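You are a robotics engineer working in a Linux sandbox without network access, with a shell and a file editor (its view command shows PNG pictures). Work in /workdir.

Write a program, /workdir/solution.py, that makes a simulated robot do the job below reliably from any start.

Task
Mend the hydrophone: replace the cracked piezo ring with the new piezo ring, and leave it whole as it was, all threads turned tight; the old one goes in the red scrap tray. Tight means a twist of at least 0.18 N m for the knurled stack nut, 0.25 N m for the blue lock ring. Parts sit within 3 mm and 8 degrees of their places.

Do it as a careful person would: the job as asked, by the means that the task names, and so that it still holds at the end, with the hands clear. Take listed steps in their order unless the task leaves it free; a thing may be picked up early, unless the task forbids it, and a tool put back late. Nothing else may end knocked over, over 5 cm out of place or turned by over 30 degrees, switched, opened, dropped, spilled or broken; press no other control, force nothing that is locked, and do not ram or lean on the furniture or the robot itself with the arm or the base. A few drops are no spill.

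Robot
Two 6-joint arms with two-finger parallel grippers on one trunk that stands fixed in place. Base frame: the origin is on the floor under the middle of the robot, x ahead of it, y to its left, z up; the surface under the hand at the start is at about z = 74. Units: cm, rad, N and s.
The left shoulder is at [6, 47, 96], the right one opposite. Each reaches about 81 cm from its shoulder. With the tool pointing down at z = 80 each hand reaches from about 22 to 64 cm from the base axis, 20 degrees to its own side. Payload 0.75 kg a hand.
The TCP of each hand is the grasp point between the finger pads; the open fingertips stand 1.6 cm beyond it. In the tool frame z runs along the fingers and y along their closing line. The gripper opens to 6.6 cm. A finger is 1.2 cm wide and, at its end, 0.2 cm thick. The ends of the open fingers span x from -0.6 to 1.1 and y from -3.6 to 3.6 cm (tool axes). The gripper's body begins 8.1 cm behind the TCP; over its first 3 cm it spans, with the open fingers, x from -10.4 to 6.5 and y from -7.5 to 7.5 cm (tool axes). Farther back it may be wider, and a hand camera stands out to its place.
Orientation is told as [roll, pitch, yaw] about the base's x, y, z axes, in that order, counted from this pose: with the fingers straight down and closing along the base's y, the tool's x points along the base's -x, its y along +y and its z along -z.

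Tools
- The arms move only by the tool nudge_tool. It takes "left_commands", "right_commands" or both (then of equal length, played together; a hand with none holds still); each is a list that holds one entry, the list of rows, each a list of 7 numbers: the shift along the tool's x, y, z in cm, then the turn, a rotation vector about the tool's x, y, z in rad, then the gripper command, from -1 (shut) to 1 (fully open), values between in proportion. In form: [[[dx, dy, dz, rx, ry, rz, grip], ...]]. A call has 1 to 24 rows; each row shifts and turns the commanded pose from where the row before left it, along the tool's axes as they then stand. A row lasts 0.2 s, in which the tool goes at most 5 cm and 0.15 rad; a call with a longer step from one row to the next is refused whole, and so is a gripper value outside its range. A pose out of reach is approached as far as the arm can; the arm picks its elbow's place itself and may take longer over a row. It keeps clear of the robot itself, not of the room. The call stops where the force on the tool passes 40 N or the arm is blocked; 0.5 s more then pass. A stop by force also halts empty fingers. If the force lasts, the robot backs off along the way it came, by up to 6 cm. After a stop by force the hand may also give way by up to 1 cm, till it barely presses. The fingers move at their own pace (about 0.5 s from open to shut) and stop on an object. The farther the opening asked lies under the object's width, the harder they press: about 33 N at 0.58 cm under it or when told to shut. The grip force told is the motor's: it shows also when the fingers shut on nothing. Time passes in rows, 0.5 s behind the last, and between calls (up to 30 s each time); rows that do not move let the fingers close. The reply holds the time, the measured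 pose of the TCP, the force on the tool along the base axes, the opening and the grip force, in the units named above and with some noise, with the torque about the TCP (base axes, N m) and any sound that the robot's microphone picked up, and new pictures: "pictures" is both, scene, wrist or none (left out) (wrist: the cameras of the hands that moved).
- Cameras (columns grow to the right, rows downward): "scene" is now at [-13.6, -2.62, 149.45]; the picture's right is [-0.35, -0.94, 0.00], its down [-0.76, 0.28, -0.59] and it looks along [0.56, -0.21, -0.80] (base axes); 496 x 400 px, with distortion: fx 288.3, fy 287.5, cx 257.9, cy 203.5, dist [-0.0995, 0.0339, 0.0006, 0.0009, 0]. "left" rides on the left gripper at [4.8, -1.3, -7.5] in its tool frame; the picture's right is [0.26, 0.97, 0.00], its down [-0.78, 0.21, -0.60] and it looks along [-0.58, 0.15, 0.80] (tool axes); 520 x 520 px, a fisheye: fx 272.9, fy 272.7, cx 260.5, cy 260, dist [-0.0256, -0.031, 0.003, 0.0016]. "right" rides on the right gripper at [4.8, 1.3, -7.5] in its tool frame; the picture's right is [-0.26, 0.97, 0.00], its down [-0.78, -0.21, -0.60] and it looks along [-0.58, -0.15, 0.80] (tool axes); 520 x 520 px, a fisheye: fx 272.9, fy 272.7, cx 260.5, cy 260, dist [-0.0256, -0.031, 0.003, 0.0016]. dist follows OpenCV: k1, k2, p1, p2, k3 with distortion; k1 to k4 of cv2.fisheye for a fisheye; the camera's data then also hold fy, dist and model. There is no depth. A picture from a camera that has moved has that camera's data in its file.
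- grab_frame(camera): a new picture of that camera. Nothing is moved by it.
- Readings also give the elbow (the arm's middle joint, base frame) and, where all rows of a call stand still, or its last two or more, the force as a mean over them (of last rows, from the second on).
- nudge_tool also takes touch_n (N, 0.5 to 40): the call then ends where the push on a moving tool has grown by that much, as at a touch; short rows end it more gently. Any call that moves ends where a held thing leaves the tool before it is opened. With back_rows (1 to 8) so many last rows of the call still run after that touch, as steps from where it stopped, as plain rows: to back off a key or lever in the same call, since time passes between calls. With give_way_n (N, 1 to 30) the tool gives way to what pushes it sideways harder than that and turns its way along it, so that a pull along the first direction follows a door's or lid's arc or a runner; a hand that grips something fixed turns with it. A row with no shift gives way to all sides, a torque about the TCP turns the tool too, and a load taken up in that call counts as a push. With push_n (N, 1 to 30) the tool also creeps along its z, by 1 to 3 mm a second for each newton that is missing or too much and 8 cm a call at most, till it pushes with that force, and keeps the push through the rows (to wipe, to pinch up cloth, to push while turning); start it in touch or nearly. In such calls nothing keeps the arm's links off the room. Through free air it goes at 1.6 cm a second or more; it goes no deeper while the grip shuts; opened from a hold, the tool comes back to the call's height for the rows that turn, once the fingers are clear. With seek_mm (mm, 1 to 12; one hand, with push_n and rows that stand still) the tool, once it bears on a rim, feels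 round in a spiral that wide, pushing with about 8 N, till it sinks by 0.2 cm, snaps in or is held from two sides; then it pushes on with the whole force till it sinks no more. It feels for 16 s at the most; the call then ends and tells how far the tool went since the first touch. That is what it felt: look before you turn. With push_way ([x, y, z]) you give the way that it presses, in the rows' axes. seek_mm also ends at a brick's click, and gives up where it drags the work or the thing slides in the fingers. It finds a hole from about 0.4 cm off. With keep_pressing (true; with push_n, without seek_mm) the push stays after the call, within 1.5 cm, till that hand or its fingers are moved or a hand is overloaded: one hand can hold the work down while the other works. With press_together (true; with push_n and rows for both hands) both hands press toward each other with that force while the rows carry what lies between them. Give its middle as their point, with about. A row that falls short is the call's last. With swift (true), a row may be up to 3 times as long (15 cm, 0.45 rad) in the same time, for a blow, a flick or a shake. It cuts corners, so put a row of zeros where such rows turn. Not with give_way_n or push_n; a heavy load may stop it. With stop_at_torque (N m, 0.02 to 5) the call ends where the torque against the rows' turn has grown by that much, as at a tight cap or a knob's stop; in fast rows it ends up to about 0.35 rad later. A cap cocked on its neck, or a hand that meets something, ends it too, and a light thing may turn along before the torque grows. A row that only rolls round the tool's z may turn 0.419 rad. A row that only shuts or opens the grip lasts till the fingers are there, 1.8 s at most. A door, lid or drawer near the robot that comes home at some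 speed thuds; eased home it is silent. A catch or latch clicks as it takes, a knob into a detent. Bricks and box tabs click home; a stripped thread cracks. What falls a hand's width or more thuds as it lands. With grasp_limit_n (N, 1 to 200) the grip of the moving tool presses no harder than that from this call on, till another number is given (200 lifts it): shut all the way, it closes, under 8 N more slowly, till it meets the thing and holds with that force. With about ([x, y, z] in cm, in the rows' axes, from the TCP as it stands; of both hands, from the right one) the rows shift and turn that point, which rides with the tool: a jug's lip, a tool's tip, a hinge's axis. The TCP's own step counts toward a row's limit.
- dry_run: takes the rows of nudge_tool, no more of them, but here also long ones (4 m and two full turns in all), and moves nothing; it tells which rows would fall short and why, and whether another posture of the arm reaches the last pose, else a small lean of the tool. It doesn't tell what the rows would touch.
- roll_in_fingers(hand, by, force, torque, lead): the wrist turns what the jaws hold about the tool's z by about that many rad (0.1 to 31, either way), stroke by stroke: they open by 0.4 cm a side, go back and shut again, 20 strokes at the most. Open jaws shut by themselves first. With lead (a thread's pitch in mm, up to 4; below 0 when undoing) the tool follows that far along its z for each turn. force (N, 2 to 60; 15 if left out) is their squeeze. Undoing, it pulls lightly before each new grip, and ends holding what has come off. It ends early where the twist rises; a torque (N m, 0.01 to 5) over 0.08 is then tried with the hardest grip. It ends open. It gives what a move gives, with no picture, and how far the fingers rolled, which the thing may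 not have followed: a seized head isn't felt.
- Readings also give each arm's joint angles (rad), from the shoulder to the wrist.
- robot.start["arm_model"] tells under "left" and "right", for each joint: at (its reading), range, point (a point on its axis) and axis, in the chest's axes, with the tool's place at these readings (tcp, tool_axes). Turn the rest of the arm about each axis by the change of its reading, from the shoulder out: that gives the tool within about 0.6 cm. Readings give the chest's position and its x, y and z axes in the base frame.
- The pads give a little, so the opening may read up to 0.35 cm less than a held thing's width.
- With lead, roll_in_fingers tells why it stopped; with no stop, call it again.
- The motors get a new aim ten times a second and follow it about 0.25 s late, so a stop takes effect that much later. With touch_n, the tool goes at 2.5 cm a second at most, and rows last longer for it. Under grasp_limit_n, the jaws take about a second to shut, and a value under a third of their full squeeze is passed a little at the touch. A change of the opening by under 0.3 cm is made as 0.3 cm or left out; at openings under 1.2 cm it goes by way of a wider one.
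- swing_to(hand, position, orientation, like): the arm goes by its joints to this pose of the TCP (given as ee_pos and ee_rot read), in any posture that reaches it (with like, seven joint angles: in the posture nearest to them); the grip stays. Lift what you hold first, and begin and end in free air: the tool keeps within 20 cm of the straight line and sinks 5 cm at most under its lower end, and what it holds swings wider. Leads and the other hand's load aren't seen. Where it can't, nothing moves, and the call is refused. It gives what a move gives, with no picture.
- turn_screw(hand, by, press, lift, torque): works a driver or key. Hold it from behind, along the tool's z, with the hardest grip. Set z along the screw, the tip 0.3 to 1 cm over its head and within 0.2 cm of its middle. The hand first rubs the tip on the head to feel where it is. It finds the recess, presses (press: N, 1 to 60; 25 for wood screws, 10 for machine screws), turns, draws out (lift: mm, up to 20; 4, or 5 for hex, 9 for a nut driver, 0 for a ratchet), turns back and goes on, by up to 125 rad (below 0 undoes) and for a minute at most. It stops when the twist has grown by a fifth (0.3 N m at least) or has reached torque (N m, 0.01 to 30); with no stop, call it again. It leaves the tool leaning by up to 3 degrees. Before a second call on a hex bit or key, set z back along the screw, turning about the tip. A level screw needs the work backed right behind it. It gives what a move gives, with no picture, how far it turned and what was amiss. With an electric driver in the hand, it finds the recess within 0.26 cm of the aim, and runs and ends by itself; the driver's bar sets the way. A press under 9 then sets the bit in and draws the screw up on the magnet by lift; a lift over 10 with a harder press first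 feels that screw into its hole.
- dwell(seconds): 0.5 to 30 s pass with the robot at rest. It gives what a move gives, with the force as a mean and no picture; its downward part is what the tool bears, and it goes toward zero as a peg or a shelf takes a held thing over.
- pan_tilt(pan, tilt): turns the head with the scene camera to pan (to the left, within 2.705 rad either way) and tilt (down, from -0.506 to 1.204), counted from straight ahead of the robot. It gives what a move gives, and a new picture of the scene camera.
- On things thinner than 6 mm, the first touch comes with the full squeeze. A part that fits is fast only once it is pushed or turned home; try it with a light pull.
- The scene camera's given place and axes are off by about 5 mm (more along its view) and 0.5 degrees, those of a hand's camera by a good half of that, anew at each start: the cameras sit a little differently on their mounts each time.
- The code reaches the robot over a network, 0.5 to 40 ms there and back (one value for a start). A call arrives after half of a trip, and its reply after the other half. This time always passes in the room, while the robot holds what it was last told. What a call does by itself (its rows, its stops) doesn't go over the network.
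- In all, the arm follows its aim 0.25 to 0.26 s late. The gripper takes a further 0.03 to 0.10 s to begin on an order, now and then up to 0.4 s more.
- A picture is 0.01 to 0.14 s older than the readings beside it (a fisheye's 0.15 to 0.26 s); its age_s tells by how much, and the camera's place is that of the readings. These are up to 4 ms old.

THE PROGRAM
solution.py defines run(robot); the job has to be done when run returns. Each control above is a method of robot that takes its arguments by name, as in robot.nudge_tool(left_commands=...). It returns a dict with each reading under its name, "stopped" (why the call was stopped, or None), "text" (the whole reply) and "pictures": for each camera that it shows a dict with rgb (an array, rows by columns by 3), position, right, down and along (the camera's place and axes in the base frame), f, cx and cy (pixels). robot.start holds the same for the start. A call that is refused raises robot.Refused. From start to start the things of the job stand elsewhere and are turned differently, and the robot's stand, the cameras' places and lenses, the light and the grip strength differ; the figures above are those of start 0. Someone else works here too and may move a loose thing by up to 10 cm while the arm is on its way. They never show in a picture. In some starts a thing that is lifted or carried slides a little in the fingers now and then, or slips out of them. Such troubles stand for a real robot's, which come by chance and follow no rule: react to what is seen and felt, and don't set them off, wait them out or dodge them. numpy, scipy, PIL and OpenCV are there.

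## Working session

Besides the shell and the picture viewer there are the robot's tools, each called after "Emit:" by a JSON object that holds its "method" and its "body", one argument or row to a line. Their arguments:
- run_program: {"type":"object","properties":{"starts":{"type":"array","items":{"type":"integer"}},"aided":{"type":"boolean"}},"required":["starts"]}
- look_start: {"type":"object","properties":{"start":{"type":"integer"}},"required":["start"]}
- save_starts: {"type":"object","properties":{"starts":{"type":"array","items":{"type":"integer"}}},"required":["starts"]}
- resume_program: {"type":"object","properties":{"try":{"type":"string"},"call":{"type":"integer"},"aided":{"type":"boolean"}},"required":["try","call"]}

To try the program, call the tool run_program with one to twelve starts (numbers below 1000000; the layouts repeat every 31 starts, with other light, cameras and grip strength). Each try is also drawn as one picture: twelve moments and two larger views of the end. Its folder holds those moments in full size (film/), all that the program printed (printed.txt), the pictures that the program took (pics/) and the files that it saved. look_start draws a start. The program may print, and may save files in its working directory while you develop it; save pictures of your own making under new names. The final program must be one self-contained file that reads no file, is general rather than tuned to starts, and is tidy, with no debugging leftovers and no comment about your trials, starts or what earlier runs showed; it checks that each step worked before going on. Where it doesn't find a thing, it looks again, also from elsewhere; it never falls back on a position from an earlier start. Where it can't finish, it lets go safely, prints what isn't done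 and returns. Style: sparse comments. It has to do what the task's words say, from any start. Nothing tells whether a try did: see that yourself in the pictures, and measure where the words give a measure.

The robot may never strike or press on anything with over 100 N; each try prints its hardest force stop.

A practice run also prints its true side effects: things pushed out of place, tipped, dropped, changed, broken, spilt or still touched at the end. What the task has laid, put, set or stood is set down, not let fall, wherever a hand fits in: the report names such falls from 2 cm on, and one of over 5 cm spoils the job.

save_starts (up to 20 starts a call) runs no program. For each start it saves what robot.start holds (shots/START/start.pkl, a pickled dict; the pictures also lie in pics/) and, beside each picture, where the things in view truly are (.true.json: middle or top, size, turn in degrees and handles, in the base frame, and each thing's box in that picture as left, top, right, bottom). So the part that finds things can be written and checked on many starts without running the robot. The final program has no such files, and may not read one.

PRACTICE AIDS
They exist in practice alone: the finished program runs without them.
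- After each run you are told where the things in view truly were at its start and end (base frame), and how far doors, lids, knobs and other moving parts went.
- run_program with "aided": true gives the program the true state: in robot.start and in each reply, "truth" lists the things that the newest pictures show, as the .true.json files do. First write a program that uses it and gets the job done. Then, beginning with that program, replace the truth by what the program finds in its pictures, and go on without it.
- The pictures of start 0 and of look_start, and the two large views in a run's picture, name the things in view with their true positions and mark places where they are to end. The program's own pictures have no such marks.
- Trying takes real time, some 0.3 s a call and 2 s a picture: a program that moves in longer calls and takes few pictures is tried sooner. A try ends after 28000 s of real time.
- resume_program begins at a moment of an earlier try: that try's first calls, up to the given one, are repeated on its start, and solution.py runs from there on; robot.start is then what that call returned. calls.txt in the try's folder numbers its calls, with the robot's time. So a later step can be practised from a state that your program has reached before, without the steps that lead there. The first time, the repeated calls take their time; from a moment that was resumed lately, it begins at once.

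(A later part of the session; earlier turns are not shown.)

```bash
cd /workdir && cat src/a_geom.py src/g_room.py src/h_plan.py src/i_part.py
```

```text
"""Replace the cracked piezo ring of the hydrophone. Lengths in cm, angles in rad."""
from collections import namedtuple
from copy import copy
from functools import partial

import cv2
import numpy as np
from scipy.ndimage import maximum_filter
from scipy.optimize import least_squares
from scipy.spatial.transform import Rotation

TABLE = 74.0
PAD = np.array([0.37, 0, 1.6])  # from the TCP to the middle of the fingertips: the point that all poses refer to
UP = np.array([0., 0., 1.])
DOWN = np.diag([-1., 1., -1.])
norm = np.linalg.norm
rad = np.radians
TURN = 2 * np.pi


class Trouble(Exception):
    """A step could not be finished."""


class Dropped(Trouble):
    """What the hand held has left it."""


def unit(v):
    return v / norm(v, axis=-1, keepdims=True)


def wrap(a):
    return (a + np.pi) % (2 * np.pi) - np.pi


def rotation(v):
    return cv2.Rodrigues(np.asarray(v, float))[0]


def rotvec(R):
    return Rotation.from_matrix(R).as_rotvec()


def heading(a):
    return np.array([np.cos(a), np.sin(a), 0.])


def bearing(v):
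    return np.arctan2(v[1], v[0])


def at(xy, z):
    return np.array([xy[0], xy[1], z], float)


def gap(a, b):
    return np.hypot(a[0] - b[0], a[1] - b[1])


def tool(yaw, lean=0.):
    """Fingers down, leaning forward along yaw; the camera trails and the bracket leads."""
    return rotation(yaw * UP) @ rotation([0, -lean, 0]) @ DOWN


def flipped(yaw, lean):
    """As tool(), rolled by half a turn: the camera is on top."""
    return tool(yaw, lean) @ np.diag([-1., -1., 1.])


def upright(axis):
    """The least rotation that takes the vertical to axis."""
    return rotation(np.cross(UP, axis) / np.sinc(np.arccos(np.clip(axis[2], -1, 1)) / np.pi))


class Kinematics:
    def __init__(self, start, side):
        model = start['arm_model'][side]
        self.used = [i for i, a in enumerate(model['axis']) if norm(a) > 0.5]
        axes, origin = np.array(start['chest axes'], float).T, np.array(start['chest position'], float)
        self.zero = np.array(model['at'])[self.used]
        self.range = np.array(model['range'])[self.used]
        self.points = np.array(model['point'])[self.used] @ axes.T + origin
        self.axes = unit(np.array(model['axis'])[self.used] @ axes.T)
        self.frame = Rotation.from_matrix(axes @ np.array(model['tool_axes']).T).as_matrix()
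        self.pad = axes @ np.array(model['tcp']) + origin + self.frame @ PAD
        self.shoulder = self.points[1]

    def forward(self, q, jacobian=False):
        R, t, axes, points = np.eye(3), np.zeros(3), [], []
        for axis, point, angle in zip(self.axes, self.points, q - self.zero):
            axes.append(R @ axis)
            points.append(R @ point + t)
            Q = rotation(axis * angle)
            t, R = R @ (point - Q @ point) + t, R @ Q
        p = R @ self.pad + t
        if not jacobian:
            return p, R @ self.frame
        axes = np.array(axes)
        return p, R @ self.frame, np.vstack([np.cross(axes, p - np.array(points)).T, axes.T])

    def inverse(self, p, R, q):
        """Joints for a pose near q, and the error that is left."""
        weight = np.array([1, 1, 1, 30, 30, 30.])
        q = np.array(q, float)
        for _ in range(40):
            p0, R0, J = self.forward(q, True)
            e = np.r_[p - p0, rotvec(R @ R0.T)] * weight
            if norm(e) < 1e-3:
                break
            J = J * weight[:, None]
            step = np.linalg.solve(J.T @ J + 0.05 * np.eye(6), J.T @ e)
            q = q + step * min(1, 0.3 / np.abs(step).max())
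        return q, norm(e)

    def room(self, q):
        return min((q - self.range[:, 0]).min(), (self.range[:, 1] - q).min())




# The hand as balls (x, y, z, radius) in the tool's frame; a finger's y counts from its inner face.
FINGER_BALLS = np.array([(0.4, 0.1, 1.2, 0.55), (0.3, 0.3, 0.3, 0.85), (0.2, 0.6, -1, 1.35), (0.1, 1, -2.6, 1.9),
                         (0.2, 1.5, -4.6, 2.4), (0.5, 1.6, -6.3, 2.6)])
BODY_BALLS = np.array([*[(0, y, -9.6, 2.2) for y in (-5.5, -2, 2, 5.5)], (4.4, 0, -8.6, 2.5), (-4.5, 0, -11, 2.6),
                       (-9.2, 0, -11.2, 2.7), (0, 0, -13, 4), (0, 0, -17, 4), (0, 0, -21, 4.5)])


def hand_balls(p, R, opening):
    finger = FINGER_BALLS + [0, opening / 2, 0, 0]
    balls = np.vstack([finger, finger * [1, -1, 1, 1], BODY_BALLS])
    return np.asarray(p)[..., None, :] + (balls[:, :3] - PAD) @ np.swapaxes(R, -1, -2), balls[:, 3]


# What is in the way is a list of upright blocks: x, y, half length, half width, angle, rounding, top.
def post(xy, radius, top):
    return [xy[0], xy[1], 0, 0, 0, radius, top]


def box(x0, x1, y0, y1, top):
    return [(x0 + x1) / 2, (y0 + y1) / 2, (x1 - x0) / 2, (y1 - y0) / 2, 0, 0, top]


def tray_block(tray):
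    return [*tray.middle[:2], *TRAY_HALF, tray.angle, 0, TABLE + TRAY_HEIGHT]


def tray_walls(tray):
    (a, b), top = TRAY_HALF, TABLE + TRAY_HEIGHT
    return [[*(tray.middle + d * heading(tray.angle + turn))[:2], 0.15, length, tray.angle + turn, 0, top]
            for d, length, turn in ((a, b, 0), (b, a, np.pi / 2), (a, b, np.pi), (b, a, -np.pi / 2))]


def body_blocks(foot, gland=None):
    stub = post(foot, 4.2, TABLE + 2.9) if gland is None else post(foot + 3.3 * heading(gland), 0.9, TABLE + 2.9)
    return [stub, post(foot, 2.8, TABLE + 5.6), post(foot, 2.2, TABLE + WHOLE.top)]


def hand_blocks(p, R, opening):
    return [post(c, r, c[2] + r) for c, r in zip(*hand_balls(p, R, opening))]


def surroundings(mat, back=55.):
    """The robot's stand, the kits on either side of the mat, and the leaflet that leans back behind it."""
    return [box(-20, 19.5, -70, 70, TABLE + 10), box(20, 80, mat.right - 40, mat.right - 4.5, TABLE + 5),
            box(20, 80, mat.left + 3, mat.left + 40, TABLE + 1.6), box(47, 80, mat.left + 5, mat.left + 40, TABLE + 11),
            *[box(max(back, 55) + 2 * i, 99, -70, 70, TABLE + 4 * i + 4) for i in range(7)]]


def clearance(centres, radii, blocks):
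    """The least distance from a set of balls (the last axis but one) to the blocks."""
    x, y, length, width, angle, rounding, top = np.array(blocks, float).T
    dx, dy, above = centres[..., :1] - x, centres[..., 1:2] - y, centres[..., 2:] - top
    u = np.abs(dx * np.cos(angle) + dy * np.sin(angle)) - length
    v = np.abs(dy * np.cos(angle) - dx * np.sin(angle)) - width
    side = np.hypot(np.maximum(u, 0), np.maximum(v, 0)) - rounding
    return (np.where(above > 0, np.hypot(np.maximum(side, 0), above), side).min(-1) - radii).min(-1)


LEANS = rad([0, 8, 15, 22, 29, 35, 42, 50])
HOLD_LEAN = rad(44)
CRUISE = TABLE + 15
HAND_OPENING = 4.4
# The room to spare, and the holder's angle to the line from its shoulder, that are tried in turn.
HOLD_CHOICES = [(2., 36), (1.5, 36), (1., 36), (1., 48), (1., 24), (0.6, 36), (1., 60), (0.6, 48), (0.6, 24), (0.6, 60)]
Plan = namedtuple('Plan', 'worker holder mover station heading route spots margin')


def best_pose(arm, p, lean, blocks, opening):
    """The clearance and the orientation of the roomiest way to stand at p with this lean."""
    swings = rad(np.arange(-45, 46, 7.5) if lean else np.arange(-150, 151, 10))
    poses = np.array([tool(arm.facing(p) + swing, lean) for swing in swings])
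    room = clearance(*hand_balls(p, poses, opening), blocks)
    for i in np.argsort(0.1 * np.abs(swings) - np.minimum(room, 2)):
        if room[i] > 0 and arm.reaches(p, poses[i], CRUISE + p[2] - TABLE):
            return room[i], poses[i]
    return -1., None


def best_poses(arms, points, blocks, opening=HAND_OPENING):
    """The arm, and an orientation for each point, to take a thing from one to the next with the same lean."""
    best = (0., None, None)
    for arm in arms:
        for lean in LEANS:
            if max(gap(p, arm.kin.shoulder) for p in points) < 60 + 21 * np.sin(lean):
                rooms, poses = zip(*[best_pose(arm, p, lean, blocks, opening) for p in points])
                if min(rooms) > 1.2:
                    return arm, poses
                best = max(best, (min(rooms), arm, poses), key=lambda choice: choice[0])
    return best[1:]


def hold_pose(foot, way, back=0.):
    """Where the holder pinches the cable gland, which points at it."""
    R = flipped(way, HOLD_LEAN)
    return foot - 3.3 * heading(way) + 1.25 * UP - back * R[:, 2], R


def drag_route(start, goal, blocks):
    """The shortest way for the hydrophone, straight or with one bend, that keeps its gland off the blocks."""
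    def room(points):
        return clearance(points, 4.2, blocks)

    bends = np.array([(start + goal) / 2 + d * heading(bearing(goal - start) + np.pi / 2) for d in range(-12, 13, 2)])
    need = np.minimum(1., room(start[None]) - 0.1)
    for bend in sorted(bends, key=lambda p: gap(p, start)):
        if room(np.r_[np.linspace(start, bend, 12), np.linspace(bend, goal, 12)]) > need:
            return [start, bend, goal]
    return None


def parking(worker, station, way, mat, blocks, margin):
    """Places for two tall and six small parts that the upright hand can get at, or None."""
    places = np.array([at((x, y), TABLE) for x in np.arange(26, 53, 1.25) for y in np.arange(-46, 30, 1.25)])
    places = places[over_mat(mat, places, 2 + margin) & (norm(places - station, axis=1) < 26)
                    & (unit(places - station + 1e-6) @ heading(way) > -0.6)]
    places = places[clearance(places[:, None], 3, blocks) > margin]
    distance = norm((places - worker.kin.shoulder)[:, :2], axis=1)
    poses = np.array([tool(worker.facing(station) + swing) for swing in rad(np.arange(-135, 136, 22.5))])
    balls = hand_balls(places[:, None] + 0.3 * UP, poses, HAND_OPENING)
    room = clearance(*balls, blocks)
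    for way_out in np.arange(8) * np.pi / 4:
        free, spots = room, []
        for radius, height, apart in [(2.9, 7.8, 7.), (1.9, 7., 6.)] + [(1.4, 1.4, 4.5 + margin / 2)] * 6:
            usable = np.flatnonzero((free.max(1) > margin) & (distance > 33) & (distance < 56 - (height > 2)))
            if not len(usable):
                break
            spots.append(places[usable[np.argmax(places[usable] @ heading(way_out + 0.2))]])
            free = np.minimum(free, clearance(*balls, [post(spots[-1], radius, TABLE + height)]))
            free = np.where(norm(places - spots[-1], axis=1, keepdims=True) < apart, -1, free)
        else:
            return spots
    return None


def make_plan(arms, mat, foot, tray, ring):
    """Choose the arms' roles, where the hydrophone is worked on, and where its parts are laid out."""
    fixed = surroundings(mat) + [tray_block(tray)]
    loose = [tray_block(tray), post(ring, 1.4, TABLE + 1.4), box(0, mat.front, -70, 70, TABLE + 1)]
    stations = np.array([at((x, y), TABLE) for x in np.arange(30.5, 53.1, 1.5) for y in np.arange(-34, 24, 1.5)])
    picker, poses = best_poses(arms, [ring + 0.4 * UP], surroundings(mat, ring[0] + 3) + tray_walls(tray))
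    if not picker:
        raise Trouble('the new piezo ring is out of reach')
    picking, choices = hand_balls(ring + 0.4 * UP, poses[0], HAND_OPENING), []
    for station in stations[over_mat(mat, stations, 6)]:
        worker, holder = sorted(arms, key=lambda arm: gap(station, arm.kin.shoulder))
        stretch = {arm: max(gap(p, arm.kin.shoulder) for p in (foot, station)) for arm in arms}
        mover = min(arms, key=lambda arm: stretch[arm] + 4 * (arm is holder))
        if 40 < gap(station, worker.kin.shoulder) < 54.5 and gap(station, holder.kin.shoulder) < 69:
            cramped = station[0] > 50.1 or clearance(*picking, body_blocks(station)) < 1
            cost = gap(station, foot) + max(0, stretch[mover] - 57) + 10 * cramped
            choices += [(cost, worker, holder, mover, station)] * int(stretch[mover] < 67)
    for margin, swing in HOLD_CHOICES:
        for _, worker, holder, mover, station in sorted(choices, key=lambda choice: choice[0]):
            route = clearance(station[None], 4.2, loose) > margin and drag_route(foot, station, loose)
            for way in holder.facing(station) + rad([swing, -swing]) if route else ():
                hand = [hold_pose(station, way + turn, back) for turn in (-0.1, 0.1) for back in (0, 4)]
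                if min(clearance(*hand_balls(p, R, 3.3), fixed) for p, R in hand) < margin / 2:
                    continue
                if np.cos(way - worker.facing(station)) > 0.7 or not all(holder.reaches(p, R) for p, R in hand):
                    continue
                blocks = fixed + body_blocks(station) + [loose[1]] + hand_blocks(*hold_pose(station, way), 1.2)
                spots = parking(worker, station, way, mat, blocks, margin)
                if spots:
                    return Plan(worker, holder, mover, station, way, route, spots, margin)
    raise Trouble('there is no room to work on the hydrophone')


STUD_TOP = 10.9
CAP_TOP = 11.8
# The level at which it is gripped when tight, pitch, turns, the widths that the jaws read on it, least twist in N m.
Thread = namedtuple('Thread', 'level pitch turns widths twist')
NUT_THREAD = Thread(10.45, 0.1, 6., (2.2, 2.58), 0.18)
RING_THREAD = Thread(4.6, 0.2, 3., (5.3, 5.9), 0.25)
CAP = Shape([(1.84, 0, 0, 6.52)], [(1.84, 0), (1.84, 6.52), (1.51, 7.)], [(1.84, 0, 6.52)], 7.)
CAGE = Shape([(2.117, 1.9, 5.9, 7.8)], [(2.117, 7.8), (1.898, 7.8)], [(2.117, 5.9, 7.8)], 7.8)


def disc(radius, height):
    rims = [(radius, height), (radius, 0), (0.31, height)]
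    return Shape([(radius, 0.31, 0, height)], rims, [(radius, 0, height)], height)


def flange(stack):
    """The top of the body, which the discs of this stack hide in part."""
    level = stack[-1].seat + stack[-1].height if stack else 5.5
    return Shape([(2.44, 0, 0, 4.8), (1.45, 0, 4.8, level)], [(2.44, 4.8)], [], 4.8)


class Part:
    """Its seat is its height on the hydrophone; the fingertips take it at depth under its top and read width."""

    def __init__(self, name, shape, seat, depth, width, force=200, thread=None):
        self.name, self.shape, self.seat, self.width = name, shape, seat, width
        self.force, self.thread, self.height, self.opening = force, thread, shape.top, width + 1.7
        self.grip = (shape.top - depth) * UP
        self.radius, self.skirt = (2.9, 0.6) if shape is CAGE else (shape.solids[0][0], 0.)
        self.foot = self.spot = self.hang = self.lost = None
        self.undone, self.askew = 0., False

    def block(self):
        return post(self.foot, self.radius, TABLE + self.height)


def piezo(name, seat):
    return Part(name, disc(1.418, 1.4), seat, 0.95, 2.7, 20)


def hydrophone():
    """What sits on the body, from the bottom up. The blue lock ring comes off with the cage."""
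    return [piezo('lower piezo ring', 5.5), Part('brass electrode', disc(1.385, 0.8), 6.9, 0.5, 2.7),
            piezo('upper piezo ring', 7.7), Part('green insulator', disc(1.4, 1.), 9.1, 0.65, 2.7),
            Part('stack nut', disc(1.27, 0.9), 10.1, 0.55, 2.45, thread=NUT_THREAD),
            Part('black cap', CAP, 4.8, 2., 3.55), Part('yellow cage', CAGE, 4.8, 1.3, 4.15, thread=RING_THREAD)]
```

```bash
cd /workdir && cat src/b_view.py src/c_shape.py src/e_find.py src/f_calib.py
```

```text
# A finger's corners, and the lines along which it stands out against what lies behind it, for a shut gripper.
FINGER_HULL = np.array([(1.05, 0, 1.6), (-0.1, 0, 1.6), (1.05, 0.25, 1.6), (2.6, 0, -4.4), (2.6, 1.8, -4.4),
                        (-1.5, 0, -6.5), (-1.5, 2.5, -6.5), (3.5, 0.1, -5.2), (3.5, 3.5, -5.2), (3.0, 0.1, -6.8),
                        (3.0, 3.5, -6.8)]) - PAD
FINGER_LINES = np.array([[(0.925, 0.33, 1.37), (1.533, 1.61, -1.62)], [(0.15, 0, 1.6), (0.635, 0, 1.6)],
                         [(-1.41, 0.36, -2.08), (-0.17, 0.02, 1.37)]]) - PAD


class View:
    """A picture with its lens and its pose in the base frame."""

    def __init__(self, picture):
        self.rgb = picture['rgb']
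        self.image = cv2.GaussianBlur(self.rgb.astype(np.float32), (0, 0), 0.7)
        self.p = np.array(picture['position'], float)
        axes = np.array([picture['right'], picture['down'], picture['along']], float).T
        self.R = Rotation.from_matrix(axes).as_matrix()
        self.f = np.array([picture['f'], picture.get('fy', picture['f'])])
        self.c = np.array([picture['cx'], picture['cy']])
        self.k = np.array(picture['dist'], float)
        self.fisheye = picture.get('model') == 'fisheye'
        self.hand = None

    def pixels(self, X):
        k = self.k
        if self.fisheye:
            r = np.hypot(X[..., 0], X[..., 1]) + 1e-12
            t = np.arctan2(r, X[..., 2])
            s = np.minimum(t * t, 1.5)
            d = t * (1 + s * (k[0] + s * (k[1] + s * (k[2] + s * k[3]))))
            return X[..., :2] * (d / r)[..., None] * self.f + self.c
        depth = np.maximum(X[..., 2], 1e-3)
        x, y = X[..., 0] / depth, X[..., 1] / depth
        s = np.minimum(x * x + y * y, 2.)
        g = 1 + s * (k[0] + s * (k[1] + s * k[4]))
        return np.stack([x * g + 2 * k[2] * x * y + k[3] * (s + 2 * x * x),
                         y * g + k[2] * (s + 2 * y * y) + 2 * k[3] * x * y], -1) * self.f + self.c

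    def project(self, X):
        return self.pixels((np.asarray(X, float) - self.p) @ self.R)

    def sample(self, image, uv):
        uv = np.asarray(uv, np.float32)
        flat = uv.reshape(-1, 2)
        n = len(flat)
        flat = np.vstack([flat, np.zeros((-n % 256 + 256, 2), np.float32)]).reshape(-1, 256, 2)
        out = cv2.remap(image, flat, None, cv2.INTER_LINEAR, borderMode=cv2.BORDER_REPLICATE)
        return out.reshape(-1, *image.shape[2:])[:n].reshape(*uv.shape[:-1], *image.shape[2:])

    def sees(self, X, margin=0.12):
        """Which points lie in the picture and clear of the camera's own fingers."""
        uv = self.project(X)
        size = np.array(self.rgb.shape[1::-1])
        seen = ((uv > 3) & (uv < size - 4)).all(-1)
        if self.fisheye:
            seen &= norm(uv - self.c, axis=-1) < 0.52 * size[0]
        if self.hand is None:
            return seen
        p, R, width = self.hand
        eye, local = (self.p - p) @ R, (X - p) @ R
        for side in (-1, 1):
            corners = np.array([[x + margin * sx, side * (width / 2 + y + margin * sy), z + margin]
                                for x, y, z in FINGER_HULL for sx in (-1, 1) for sy in (-1, 1)])
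            mask = np.zeros(self.rgb.shape[:2], np.uint8)
            cv2.fillConvexPoly(mask, cv2.convexHull(self.project(corners @ R.T + p).astype(np.int32)), 1)
            beyond = np.maximum(side * local[..., 1], side * eye[1]) > width / 2 - margin
            seen &= ~(beyond & (self.sample(mask, uv) > 0))
        return seen

    def normals(self, X, tangents):
        uv = self.project(X)
        t = unit(self.project(X + 0.01 * tangents) - uv)
        return uv, np.stack([t[:, 1], -t[:, 0]], -1)

    def edges(self, uv, normal, reach, colour=None):
        """Offset and strength of the best edge along each normal; colour asks for one kind of step."""
        t = np.arange(-reach - 1, reach + 1.01, 0.5)
        line = uv[:, None] + t[None, :, None] * normal[:, None]
        along = np.stack([-normal[:, 1], normal[:, 0]], -1)[:, None]
        profile = sum(self.sample(self.image, line + s * along) for s in (-1, 0, 1)) / 3
        step = profile[:, 2:] - profile[:, :-2]
        g = norm(step, axis=-1) if colour is None else step @ colour
        t = t[2:-2]
        a, b, c = g[:, :-2], g[:, 1:-1], g[:, 2:]
        merit = np.where((b >= a) & (b >= c) & (b > 0), np.sqrt(np.abs(b)) / (1 + (t / reach) ** 2), 0)
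        i, k = np.arange(len(uv)), merit.argmax(1)
        a, b, c = a[i, k], b[i, k], c[i, k]
        fine = np.clip(0.5 * (a - c) / np.minimum(a - 2 * b + c, -1e-6), -1, 1)
        return t[k] + 0.5 * fine, np.where(merit[i, k] > 0, b, 0)

    def rays(self, uv):
        m = (np.asarray(uv, float) - self.c) / self.f
        X = np.concatenate([m, np.ones_like(m[..., :1])], -1)
        if self.fisheye:
            d = np.hypot(m[..., 0], m[..., 1]) + 1e-12
            t = d
            for _ in range(10):
                t = np.minimum(d / np.polyval([*self.k[::-1], 1], np.minimum(t * t, 1.5)), 1.5)
            X[..., :2] *= (np.tan(t) / d)[..., None]
        else:
            for _ in range(10):
                X[..., :2] += m - (self.pixels(X) - self.c) / self.f
        return unit(X) @ self.R.T

    def on_level(self, uv, z):
        ray = self.rays(uv)
        return self.p + ray * ((z - self.p[2]) / np.minimum(ray[..., 2], -1e-3))[..., None]


# A turned shape, heights from its foot: solids (radius, bore, bottom, top), rims (radius, height) and
# sides (radius, bottom, top).
Shape = namedtuple('Shape', 'solids rims sides top')
Fit = namedtuple('Fit', 'foot axis score')


def unhidden(shape, points, eye):
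    """Which points the shape does not hide from the eye, all in the shape's own frame."""
    seen, ray = np.ones(len(points), bool), eye - points
    rise = np.where(np.abs(ray[:, 2]) < 1e-6, 1e-6, ray[:, 2])
    nearest = -(points[:, :2] * ray[:, :2]).sum(1) / ((ray[:, :2] ** 2).sum(1) + 1e-9)
    for r, bore, z0, z1 in shape.solids:
        ends = (np.array([[z0 + 0.02], [z1 - 0.02]]) - points[:, 2]) / rise
        enter, leave = np.maximum(ends.min(0), 0), np.minimum(ends.max(0), 1)
        first, closest, last = (norm(points[:, :2] + s[:, None] * ray[:, :2], axis=1)
                                for s in (enter, np.clip(nearest, enter, leave), leave))
        seen &= (leave <= enter) | (closest > r - 0.01) | (np.maximum(first, last) < bore)
    return seen


def outline(shape, foot, axis, view):
    """Points and tangents of the edges that the view can see, in the shape's own frame."""
    Q = upright(axis)
    eye = (view.p - foot) @ Q
    points, tangents = [], []
    for r, z in shape.rims:
        a = np.linspace(0, 2 * np.pi, int(14 + 18 * r), endpoint=False)
        points.append(np.c_[r * np.cos(a), r * np.sin(a), np.full(len(a), z)])
        tangents.append(np.c_[-np.sin(a), np.cos(a), 0 * a])
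    for r, z0, z1 in shape.sides:
        if gap(eye, (0, 0)) > 1.1 * r:
            z = np.linspace(z0, z1, int(4 + 3 * (z1 - z0)))[1:-1]
            for s in (-1, 1):
                a = bearing(eye) + s * np.arccos(r / gap(eye, (0, 0)))
                points.append(r * heading(a) + z[:, None] * UP)
                tangents.append(np.tile(s * UP, (len(z), 1)))
    points, tangents = np.vstack(points), np.vstack(tangents)
    seen = view.sees(points @ Q.T + foot) & unhidden(shape, points, eye)
    return points[seen], tangents[seen]


def edge_scorer(view, blur):
    """A function that tells how well sets of points lie on edges of the right direction."""
    smooth = cv2.GaussianBlur(view.image, (0, 0), blur)
    gx, gy = cv2.Sobel(smooth, cv2.CV_32F, 1, 0, scale=0.125), cv2.Sobel(smooth, cv2.CV_32F, 0, 1, scale=0.125)
    tensor = np.dstack([(gx * gx).sum(2), (gx * gy).sum(2), (gy * gy).sum(2)])

    def score(points, normal):
        J, (nx, ny) = view.sample(tensor, view.project(points)), normal.T
        across = np.maximum(J[..., 0] * nx * nx + 2 * J[..., 1] * nx * ny + J[..., 2] * ny * ny, 0)
        total = J[..., 0] + J[..., 2] + 1e-6
        return ((across / total) ** 8 * np.sqrt(total) / (np.sqrt(total) + 12 / blur)).mean(-1)
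    return score


def search(view, shape, foot, side, rise, tilt, count=10):
    """The likeliest poses on a grid: shifted by up to side and rise, then tilted about the top."""
    points, tangents = outline(shape, foot, UP, view)
    high = np.flatnonzero(points[:, 2] > (shape.top - 2 if tilt else -1))
    if len(high) < 12:
        return []
    top, normal = foot + shape.top * UP, view.normals(points + foot, tangents)[1]
    pixel = norm(top - view.p) / view.f[0]
    step = max(1.2 * pixel, side / 36)
    span = np.arange(-np.ceil(side / step), np.ceil(side / step) + 1) * step
    ray = (top - view.p) / max(view.p[2] - top[2], 0.3 * norm(top - view.p))
    depths = np.linspace(-rise, rise, 1 + 2 * int(np.ceil(rise / 0.4)))
    shifts = np.stack(np.meshgrid(span, span, [0.], indexing='ij'), -1) + depths[:, None] * ray
    high, score = high[::1 + len(high) // 70], edge_scorer(view, 0.5 * step / pixel)
    merit = np.array([score(points[high] + foot + row[..., None, :], normal[high]) for row in shifts])
    merit -= 0.02 * (norm(shifts[..., :2], axis=-1) / side) ** 2
    peaks = merit == maximum_filter(merit, 3)
    span = np.linspace(-tilt, tilt, 1 + 2 * int(tilt / 0.015))
    axes = unit(np.array([[x, y, 1] for x in span for y in span]))
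    leaning = np.array([(points - shape.top * UP) @ upright(axis).T for axis in axes])
    poses = []
    for shift in shifts[peaks][np.argsort(-merit[peaks])[:count]]:
        axis = axes[np.argmax(score(leaning + top + shift, normal))]
        poses.append((top + shift - shape.top * axis, axis))
    return poses


def refine(view, shape, foot, axis, spread, tilt):
    """Pull a pose onto the edges; spread (x, y, z) and tilt say how far it may be off."""
    middle = foot + shape.top * axis
    sigma = np.r_[spread, tilt, tilt] + 1e-5
    x, score = np.zeros(5), 0.

    def pose(x):
        a = unit(axis + [x[3], x[4], 0])
        return middle + x[:3] - shape.top * a, a

    for reach in (2, 2, 1.5, 1.5):
        f, a = pose(x)
        points, tangents = outline(shape, f, a, view)
        if len(points) < 12:
            return Fit(f, a, 0.)
        Q = upright(a)
        uv, normal = view.normals(points @ Q.T + f, tangents @ Q.T)
        offset, strength = view.edges(uv, normal, reach)
        moved = [pose(x + d) for d in 1e-4 * np.eye(5)]
        J = np.array([((view.project(points @ upright(a).T + f) - uv) * normal).sum(1) for f, a in moved]).T / 1e-4
        step = np.zeros(5)
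        for _ in range(5):
            w = strength ** 2 / (strength ** 2 + 60) / (1 + ((J @ step - offset) / (0.3 * reach)) ** 2)
            step = np.linalg.solve(J.T * w @ J + np.diag(sigma ** -2), J.T @ (w * offset) - x / sigma ** 2)
        x = x + step
        score = np.mean(np.exp(-((J @ step - offset) / 0.7) ** 2) * strength ** 2 / (strength ** 2 + 20))
    in_sight = len(points) / sum(14 + 18 * r for r, _ in shape.rims)
    return Fit(*pose(x), score * min(1, in_sight / 0.3))


def locate(view, shape, foot, side, rise=0.4, tilt=0.):
    """The best fit of a shape that stands about upright near foot, or None. Hops shake it off neighbouring edges."""
    def best(poses):
        fits = [refine(view, shape, *pose, [0.5, 0.5, 0.1 + rise / 2], 0.02 + tilt / 2) for pose in poses]
        return max(fits, key=lambda fit: fit.score, default=Fit(foot, UP, 0.))

    fit = best(search(view, shape, foot, side, rise, tilt))
    for _ in range(4):
        ray = fit.foot + shape.top * fit.axis - view.p
        hops = [0.011 * norm(ray) * heading(a) + s * min(0.05 * norm(ray), rise) * unit(ray)
                for a in np.arange(6) * np.pi / 3 for s in (-1, 0, 1)]
        other = best([(fit.foot + hop, fit.axis) for hop in hops])
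        if other.score < fit.score + 0.01:
            break
        fit = other
    return fit if fit.score > 0.35 else None


def standing(view, shape, fit, level, doubt=1.):
    """The foot of a fitted shape, slid along the line of sight to a known level unless that is further than doubt."""
    top = fit.foot + shape.top * fit.axis
    if abs(fit.foot[2] - level) < doubt:
        top = view.on_level(view.project(top), level + shape.top)
    return top - shape.top * UP


WHOLE = Shape([(2.6, 0, 0, 4.2), (2.83, 0, 4.2, 5.6), (2.1, 0, 5.6, 10.7), (1.75, 0, 10.7, 11.5),
               (2.117, 1.9, 10.7, 12.6)],
              [(2.117, 12.6), (1.898, 12.6), (1.75, 11.5), (2.83, 5.6), (2.83, 4.2)],
              [(2.117, 10.7, 12.6), (2.83, 4.2, 5.6)], 12.6)
GLAND_LEVEL = 2.1
TRAY_HALF, TRAY_HEIGHT = (5.5, 4.25), 2.4
CELL = 0.25
BENCH = np.stack(np.mgrid[20:78:CELL, -56:46:CELL], -1)
Mat = namedtuple('Mat', 'front right left')
Tray = namedtuple('Tray', 'middle angle')


def from_above(view, z):
    """Log colours of the bench as the view shows it at a level, and the cells that it does see."""
    X = np.dstack([BENCH, np.full(BENCH.shape[:2], z)])
    return np.log(view.sample(view.image, view.project(X)) + 10), view.sees(X)


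def mat_mask(colour, seen):
    r, g, b = np.moveaxis(colour, -1, 0)
    middle = seen & (b - r > 0.15) & (np.abs(BENCH - (42, -8)) < (12, 18)).all(-1)
    return (b - r > 0.3 * np.median(np.r_[(b - r)[middle], 0.5])) & (b - g > -0.02)


def find_mat(view):
    mask = mat_mask(*from_above(view, TABLE))
    x, y = BENCH[:, 0, 0], BENCH[0, :, 1]
    across = cv2.medianBlur((mask[(x > 31) & (x < 54)].mean(0) > 0.2).astype(np.uint8)[None], 13)[0]
    right, left = y[(across == 0) & (y < -8)].max(initial=y[0]), y[(across == 0) & (y > -8)].min(initial=y[-1])
    along = mask[:, (y > right) & (y < left)].mean(1)
    return Mat(x[(along < 0.4) & (x < 36)].max(initial=x[0]), right, left) if left - right > 30 else None


def over_mat(mat, xy, margin):
    return (xy[..., 0] > mat.front + margin) & (xy[..., 1] > mat.right + margin) & (xy[..., 1] < mat.left - margin)


def largest_patch(mask, bridge):
    """Cells of the largest patch, with gaps of up to bridge closed."""
    joined = cv2.dilate(mask.astype(np.uint8), np.ones((int(bridge / CELL) | 1,) * 2, np.uint8))
    labels = cv2.connectedComponents(joined)[1] * mask
    return BENCH[labels == 1 + np.bincount(labels.ravel(), minlength=2)[1:].argmax()]


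def find_cage(view, mat):
    """The hydrophone's foot, roughly, from the yellow of its cage."""
    colour, seen = from_above(view, TABLE + 10)
    r, g, b = np.moveaxis(colour, -1, 0)
    yellow = (g - b > 0.15) & (r - g > -0.12) & (r + b - 2 * g < -0.1) & (b < cv2.blur(b, (49, 49)) - 0.3)
    cells = largest_patch(seen & over_mat(mat, BENCH, -3) & (BENCH[..., 0] < 64) & yellow, 1.3)
    return at(cells.mean(0), TABLE) if len(cells) * CELL ** 2 > 4 else None


def find_tray(view, mat):
    colour, seen = from_above(view, TABLE + TRAY_HEIGHT / 2)
    r, g, b = np.moveaxis(colour, -1, 0)
    cells = largest_patch(seen & over_mat(mat, BENCH, -3.5) & (r - g > 0.15) & (r + b - 2 * g > 0.2), 0.8)
    if len(cells) < 100:
        return None
    corners = cv2.boxPoints(cv2.minAreaRect(cells.astype(np.float32)))
    short, long = sorted(np.diff(corners[:3], axis=0), key=norm)
    return Tray(at(corners.mean(0), TABLE), bearing(long)) if 7.5 < norm(short) and 10 < norm(long) < 15 else None


def find_strays(view, mat, known, white):
    """Small things on the mat that the known blocks do not account for, the plainest first."""
    colour, seen = from_above(view, TABLE + 0.8)
    on_mat, inner = mat_mask(colour, seen), cv2.blur(colour, (5, 5))
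    steps = np.round(2.4 / CELL * np.array([heading(a)[:2] for a in np.arange(12) * np.pi / 6])).astype(int)
    around = np.array([np.roll(colour, s, (0, 1)) for s in steps])
    merit = np.sort(inner.min(-1) - around.min(-1) if white else norm(around - inner, axis=-1), 0)[1]
    merit = cv2.GaussianBlur(np.maximum(merit, 0), (0, 0), 1.5)
    beside_mat = np.sum([np.roll(on_mat, s, (0, 1)) for s in steps], 0) > 1
    merit *= seen & beside_mat & over_mat(mat, BENCH, -3) & (BENCH[..., 0] < 72)
    peaks = (merit > (0.06 if white else 0.15)) & (merit == cv2.dilate(merit, np.ones((13, 13), np.uint8)))
    places = [at(xy, TABLE) for xy in BENCH[peaks][np.argsort(-merit[peaks])]]
    return [p for p in places if clearance(np.linspace(p + 0.8 * UP, view.p, 120), 0, known) > 0.5]


def find_gland(views, foot):
    """The way that the black cable gland points, or None."""
    angles = np.arange(180) * np.pi / 90
    X = foot + GLAND_LEVEL * UP + np.array([[r * heading(a) for r in (3.3, 3.6, 3.9)] for a in angles])
    merit, count = np.zeros(180), np.zeros(180)
    for view in views:
        seen = (view.sees(X) & unhidden(WHOLE, (X - foot).reshape(-1, 3), view.p - foot).reshape(180, 3)).all(1)
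        light = np.log(view.sample(view.image, view.project(X))[..., 2] + 10).mean(1)
        seen = seen & np.roll(seen, 8) & np.roll(seen, -8)
        merit += seen * (np.minimum(np.roll(light, 8), np.roll(light, -8)) - light)
        count += seen
    merit = np.convolve(np.tile(merit / np.maximum(count, 1), 3), np.hanning(11) / 5, 'same')[180:360]
    return angles[merit.argmax()] if merit.max() > 0.25 else None


MOUNT_SPREAD = np.array([0.35, 0.35, 0.35, 0.006, 0.006, 0.006])
OFFSET_SPREAD = rad([1, 1, 1, 3, 2, 4])


def fit_mount(arm, views):
    """Find where the camera really sits from the outline of the fingers, which is the same in all views."""
    view = copy(views[0])
    view.image = np.mean([v.image for v in views], 0)
    points, tangents = [], []
    for side in (-1, 1):
        for (a, b), n in zip(FINGER_LINES, (10, 4, 10)):
            points.append((np.linspace(a, b, n) + [0, view.width / 2, 0]) * [1, side, 1])
            tangents.append(np.tile(unit(b - a) * [side, 1, side], (n, 1)))
    points, tangents = np.vstack(points), np.vstack(tangents)

    def seen(m):
        view.p, view.R = arm.eye + m[:3], arm.gaze @ rotation(m[3:])
        return view.normals(points, tangents)

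    normal = seen(np.zeros(6))[1]
    light = np.log(view.image.mean(2) + 15)
    shifts = np.mgrid[-16:17, -16:17, -8:9].reshape(3, -1).T * [0.08, 0.06, 0.14]
    uv = view.project(points - shifts[:, None])
    contrast = np.tanh(3 * (view.sample(light, uv + 2 * normal) - view.sample(light, uv - 2 * normal))).mean(1)
    m = np.r_[shifts[np.argmax(contrast - 0.05 * (shifts ** 2).sum(1))], 0, 0, 0]
    uv, normal = seen(m)
    for reach in (3, 2, 2):
        offset, strength = view.edges(uv, normal, reach, np.ones(3) / 3)
        found, way = uv + offset[:, None] * normal, normal * (strength > 4)[:, None]
        fit = least_squares(lambda m: np.r_[((seen(m)[0] - found) * way).sum(1) / 0.4, m / MOUNT_SPREAD], m,
                            loss='soft_l1')
        m = fit.x
        uv, normal = seen(m)
    arm.eye, arm.gaze = view.p, view.R
    return np.mean((np.abs(fit.fun[:-6]) < 1.5) & (strength > 4))


def fit_joints(arm):
    """Joint offsets from arm.sights: groups of (motors, point in the camera's frame), each of the cage's top."""
    def tops(offset):
        for group in arm.sights:
            poses = [arm.kin.forward(motors + offset) for motors, _ in group]
            points = np.array([point for _, point in group])
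            seen = np.array([p + R @ (arm.eye + arm.gaze @ point) for (p, R), point in zip(poses, points)])
            rays = unit(np.array([R @ arm.gaze @ point for (_, R), point in zip(poses, points)]))
            yield seen, rays, norm(points, axis=1)

    def misfit(x):
        out = [x[:6] / OFFSET_SPREAD]
        for (seen, rays, distance), xy in zip(tops(x[:6]), x[6:].reshape(-1, 2)):
            e = seen - at(xy, TABLE + WHOLE.top)
            out.append(((e - 0.75 * (e * rays).sum(1, keepdims=True) * rays) / (0.003 * distance[:, None])).ravel())
        return np.concatenate(out)

    x = np.r_[arm.offset, np.ravel([np.median(seen, 0)[:2] for seen, _, _ in tops(arm.offset)])]
    for loss in ('linear', 'cauchy'):
        x = least_squares(misfit, x, loss=loss, f_scale=2, x_scale=np.r_[OFFSET_SPREAD, np.ones(len(x) - 6)]).x
    arm.offset = x[:6]
    return at(x[-2:], TABLE), norm(misfit(x)[6:].reshape(-1, 3), axis=1)[-len(arm.sights[-1]):]
```

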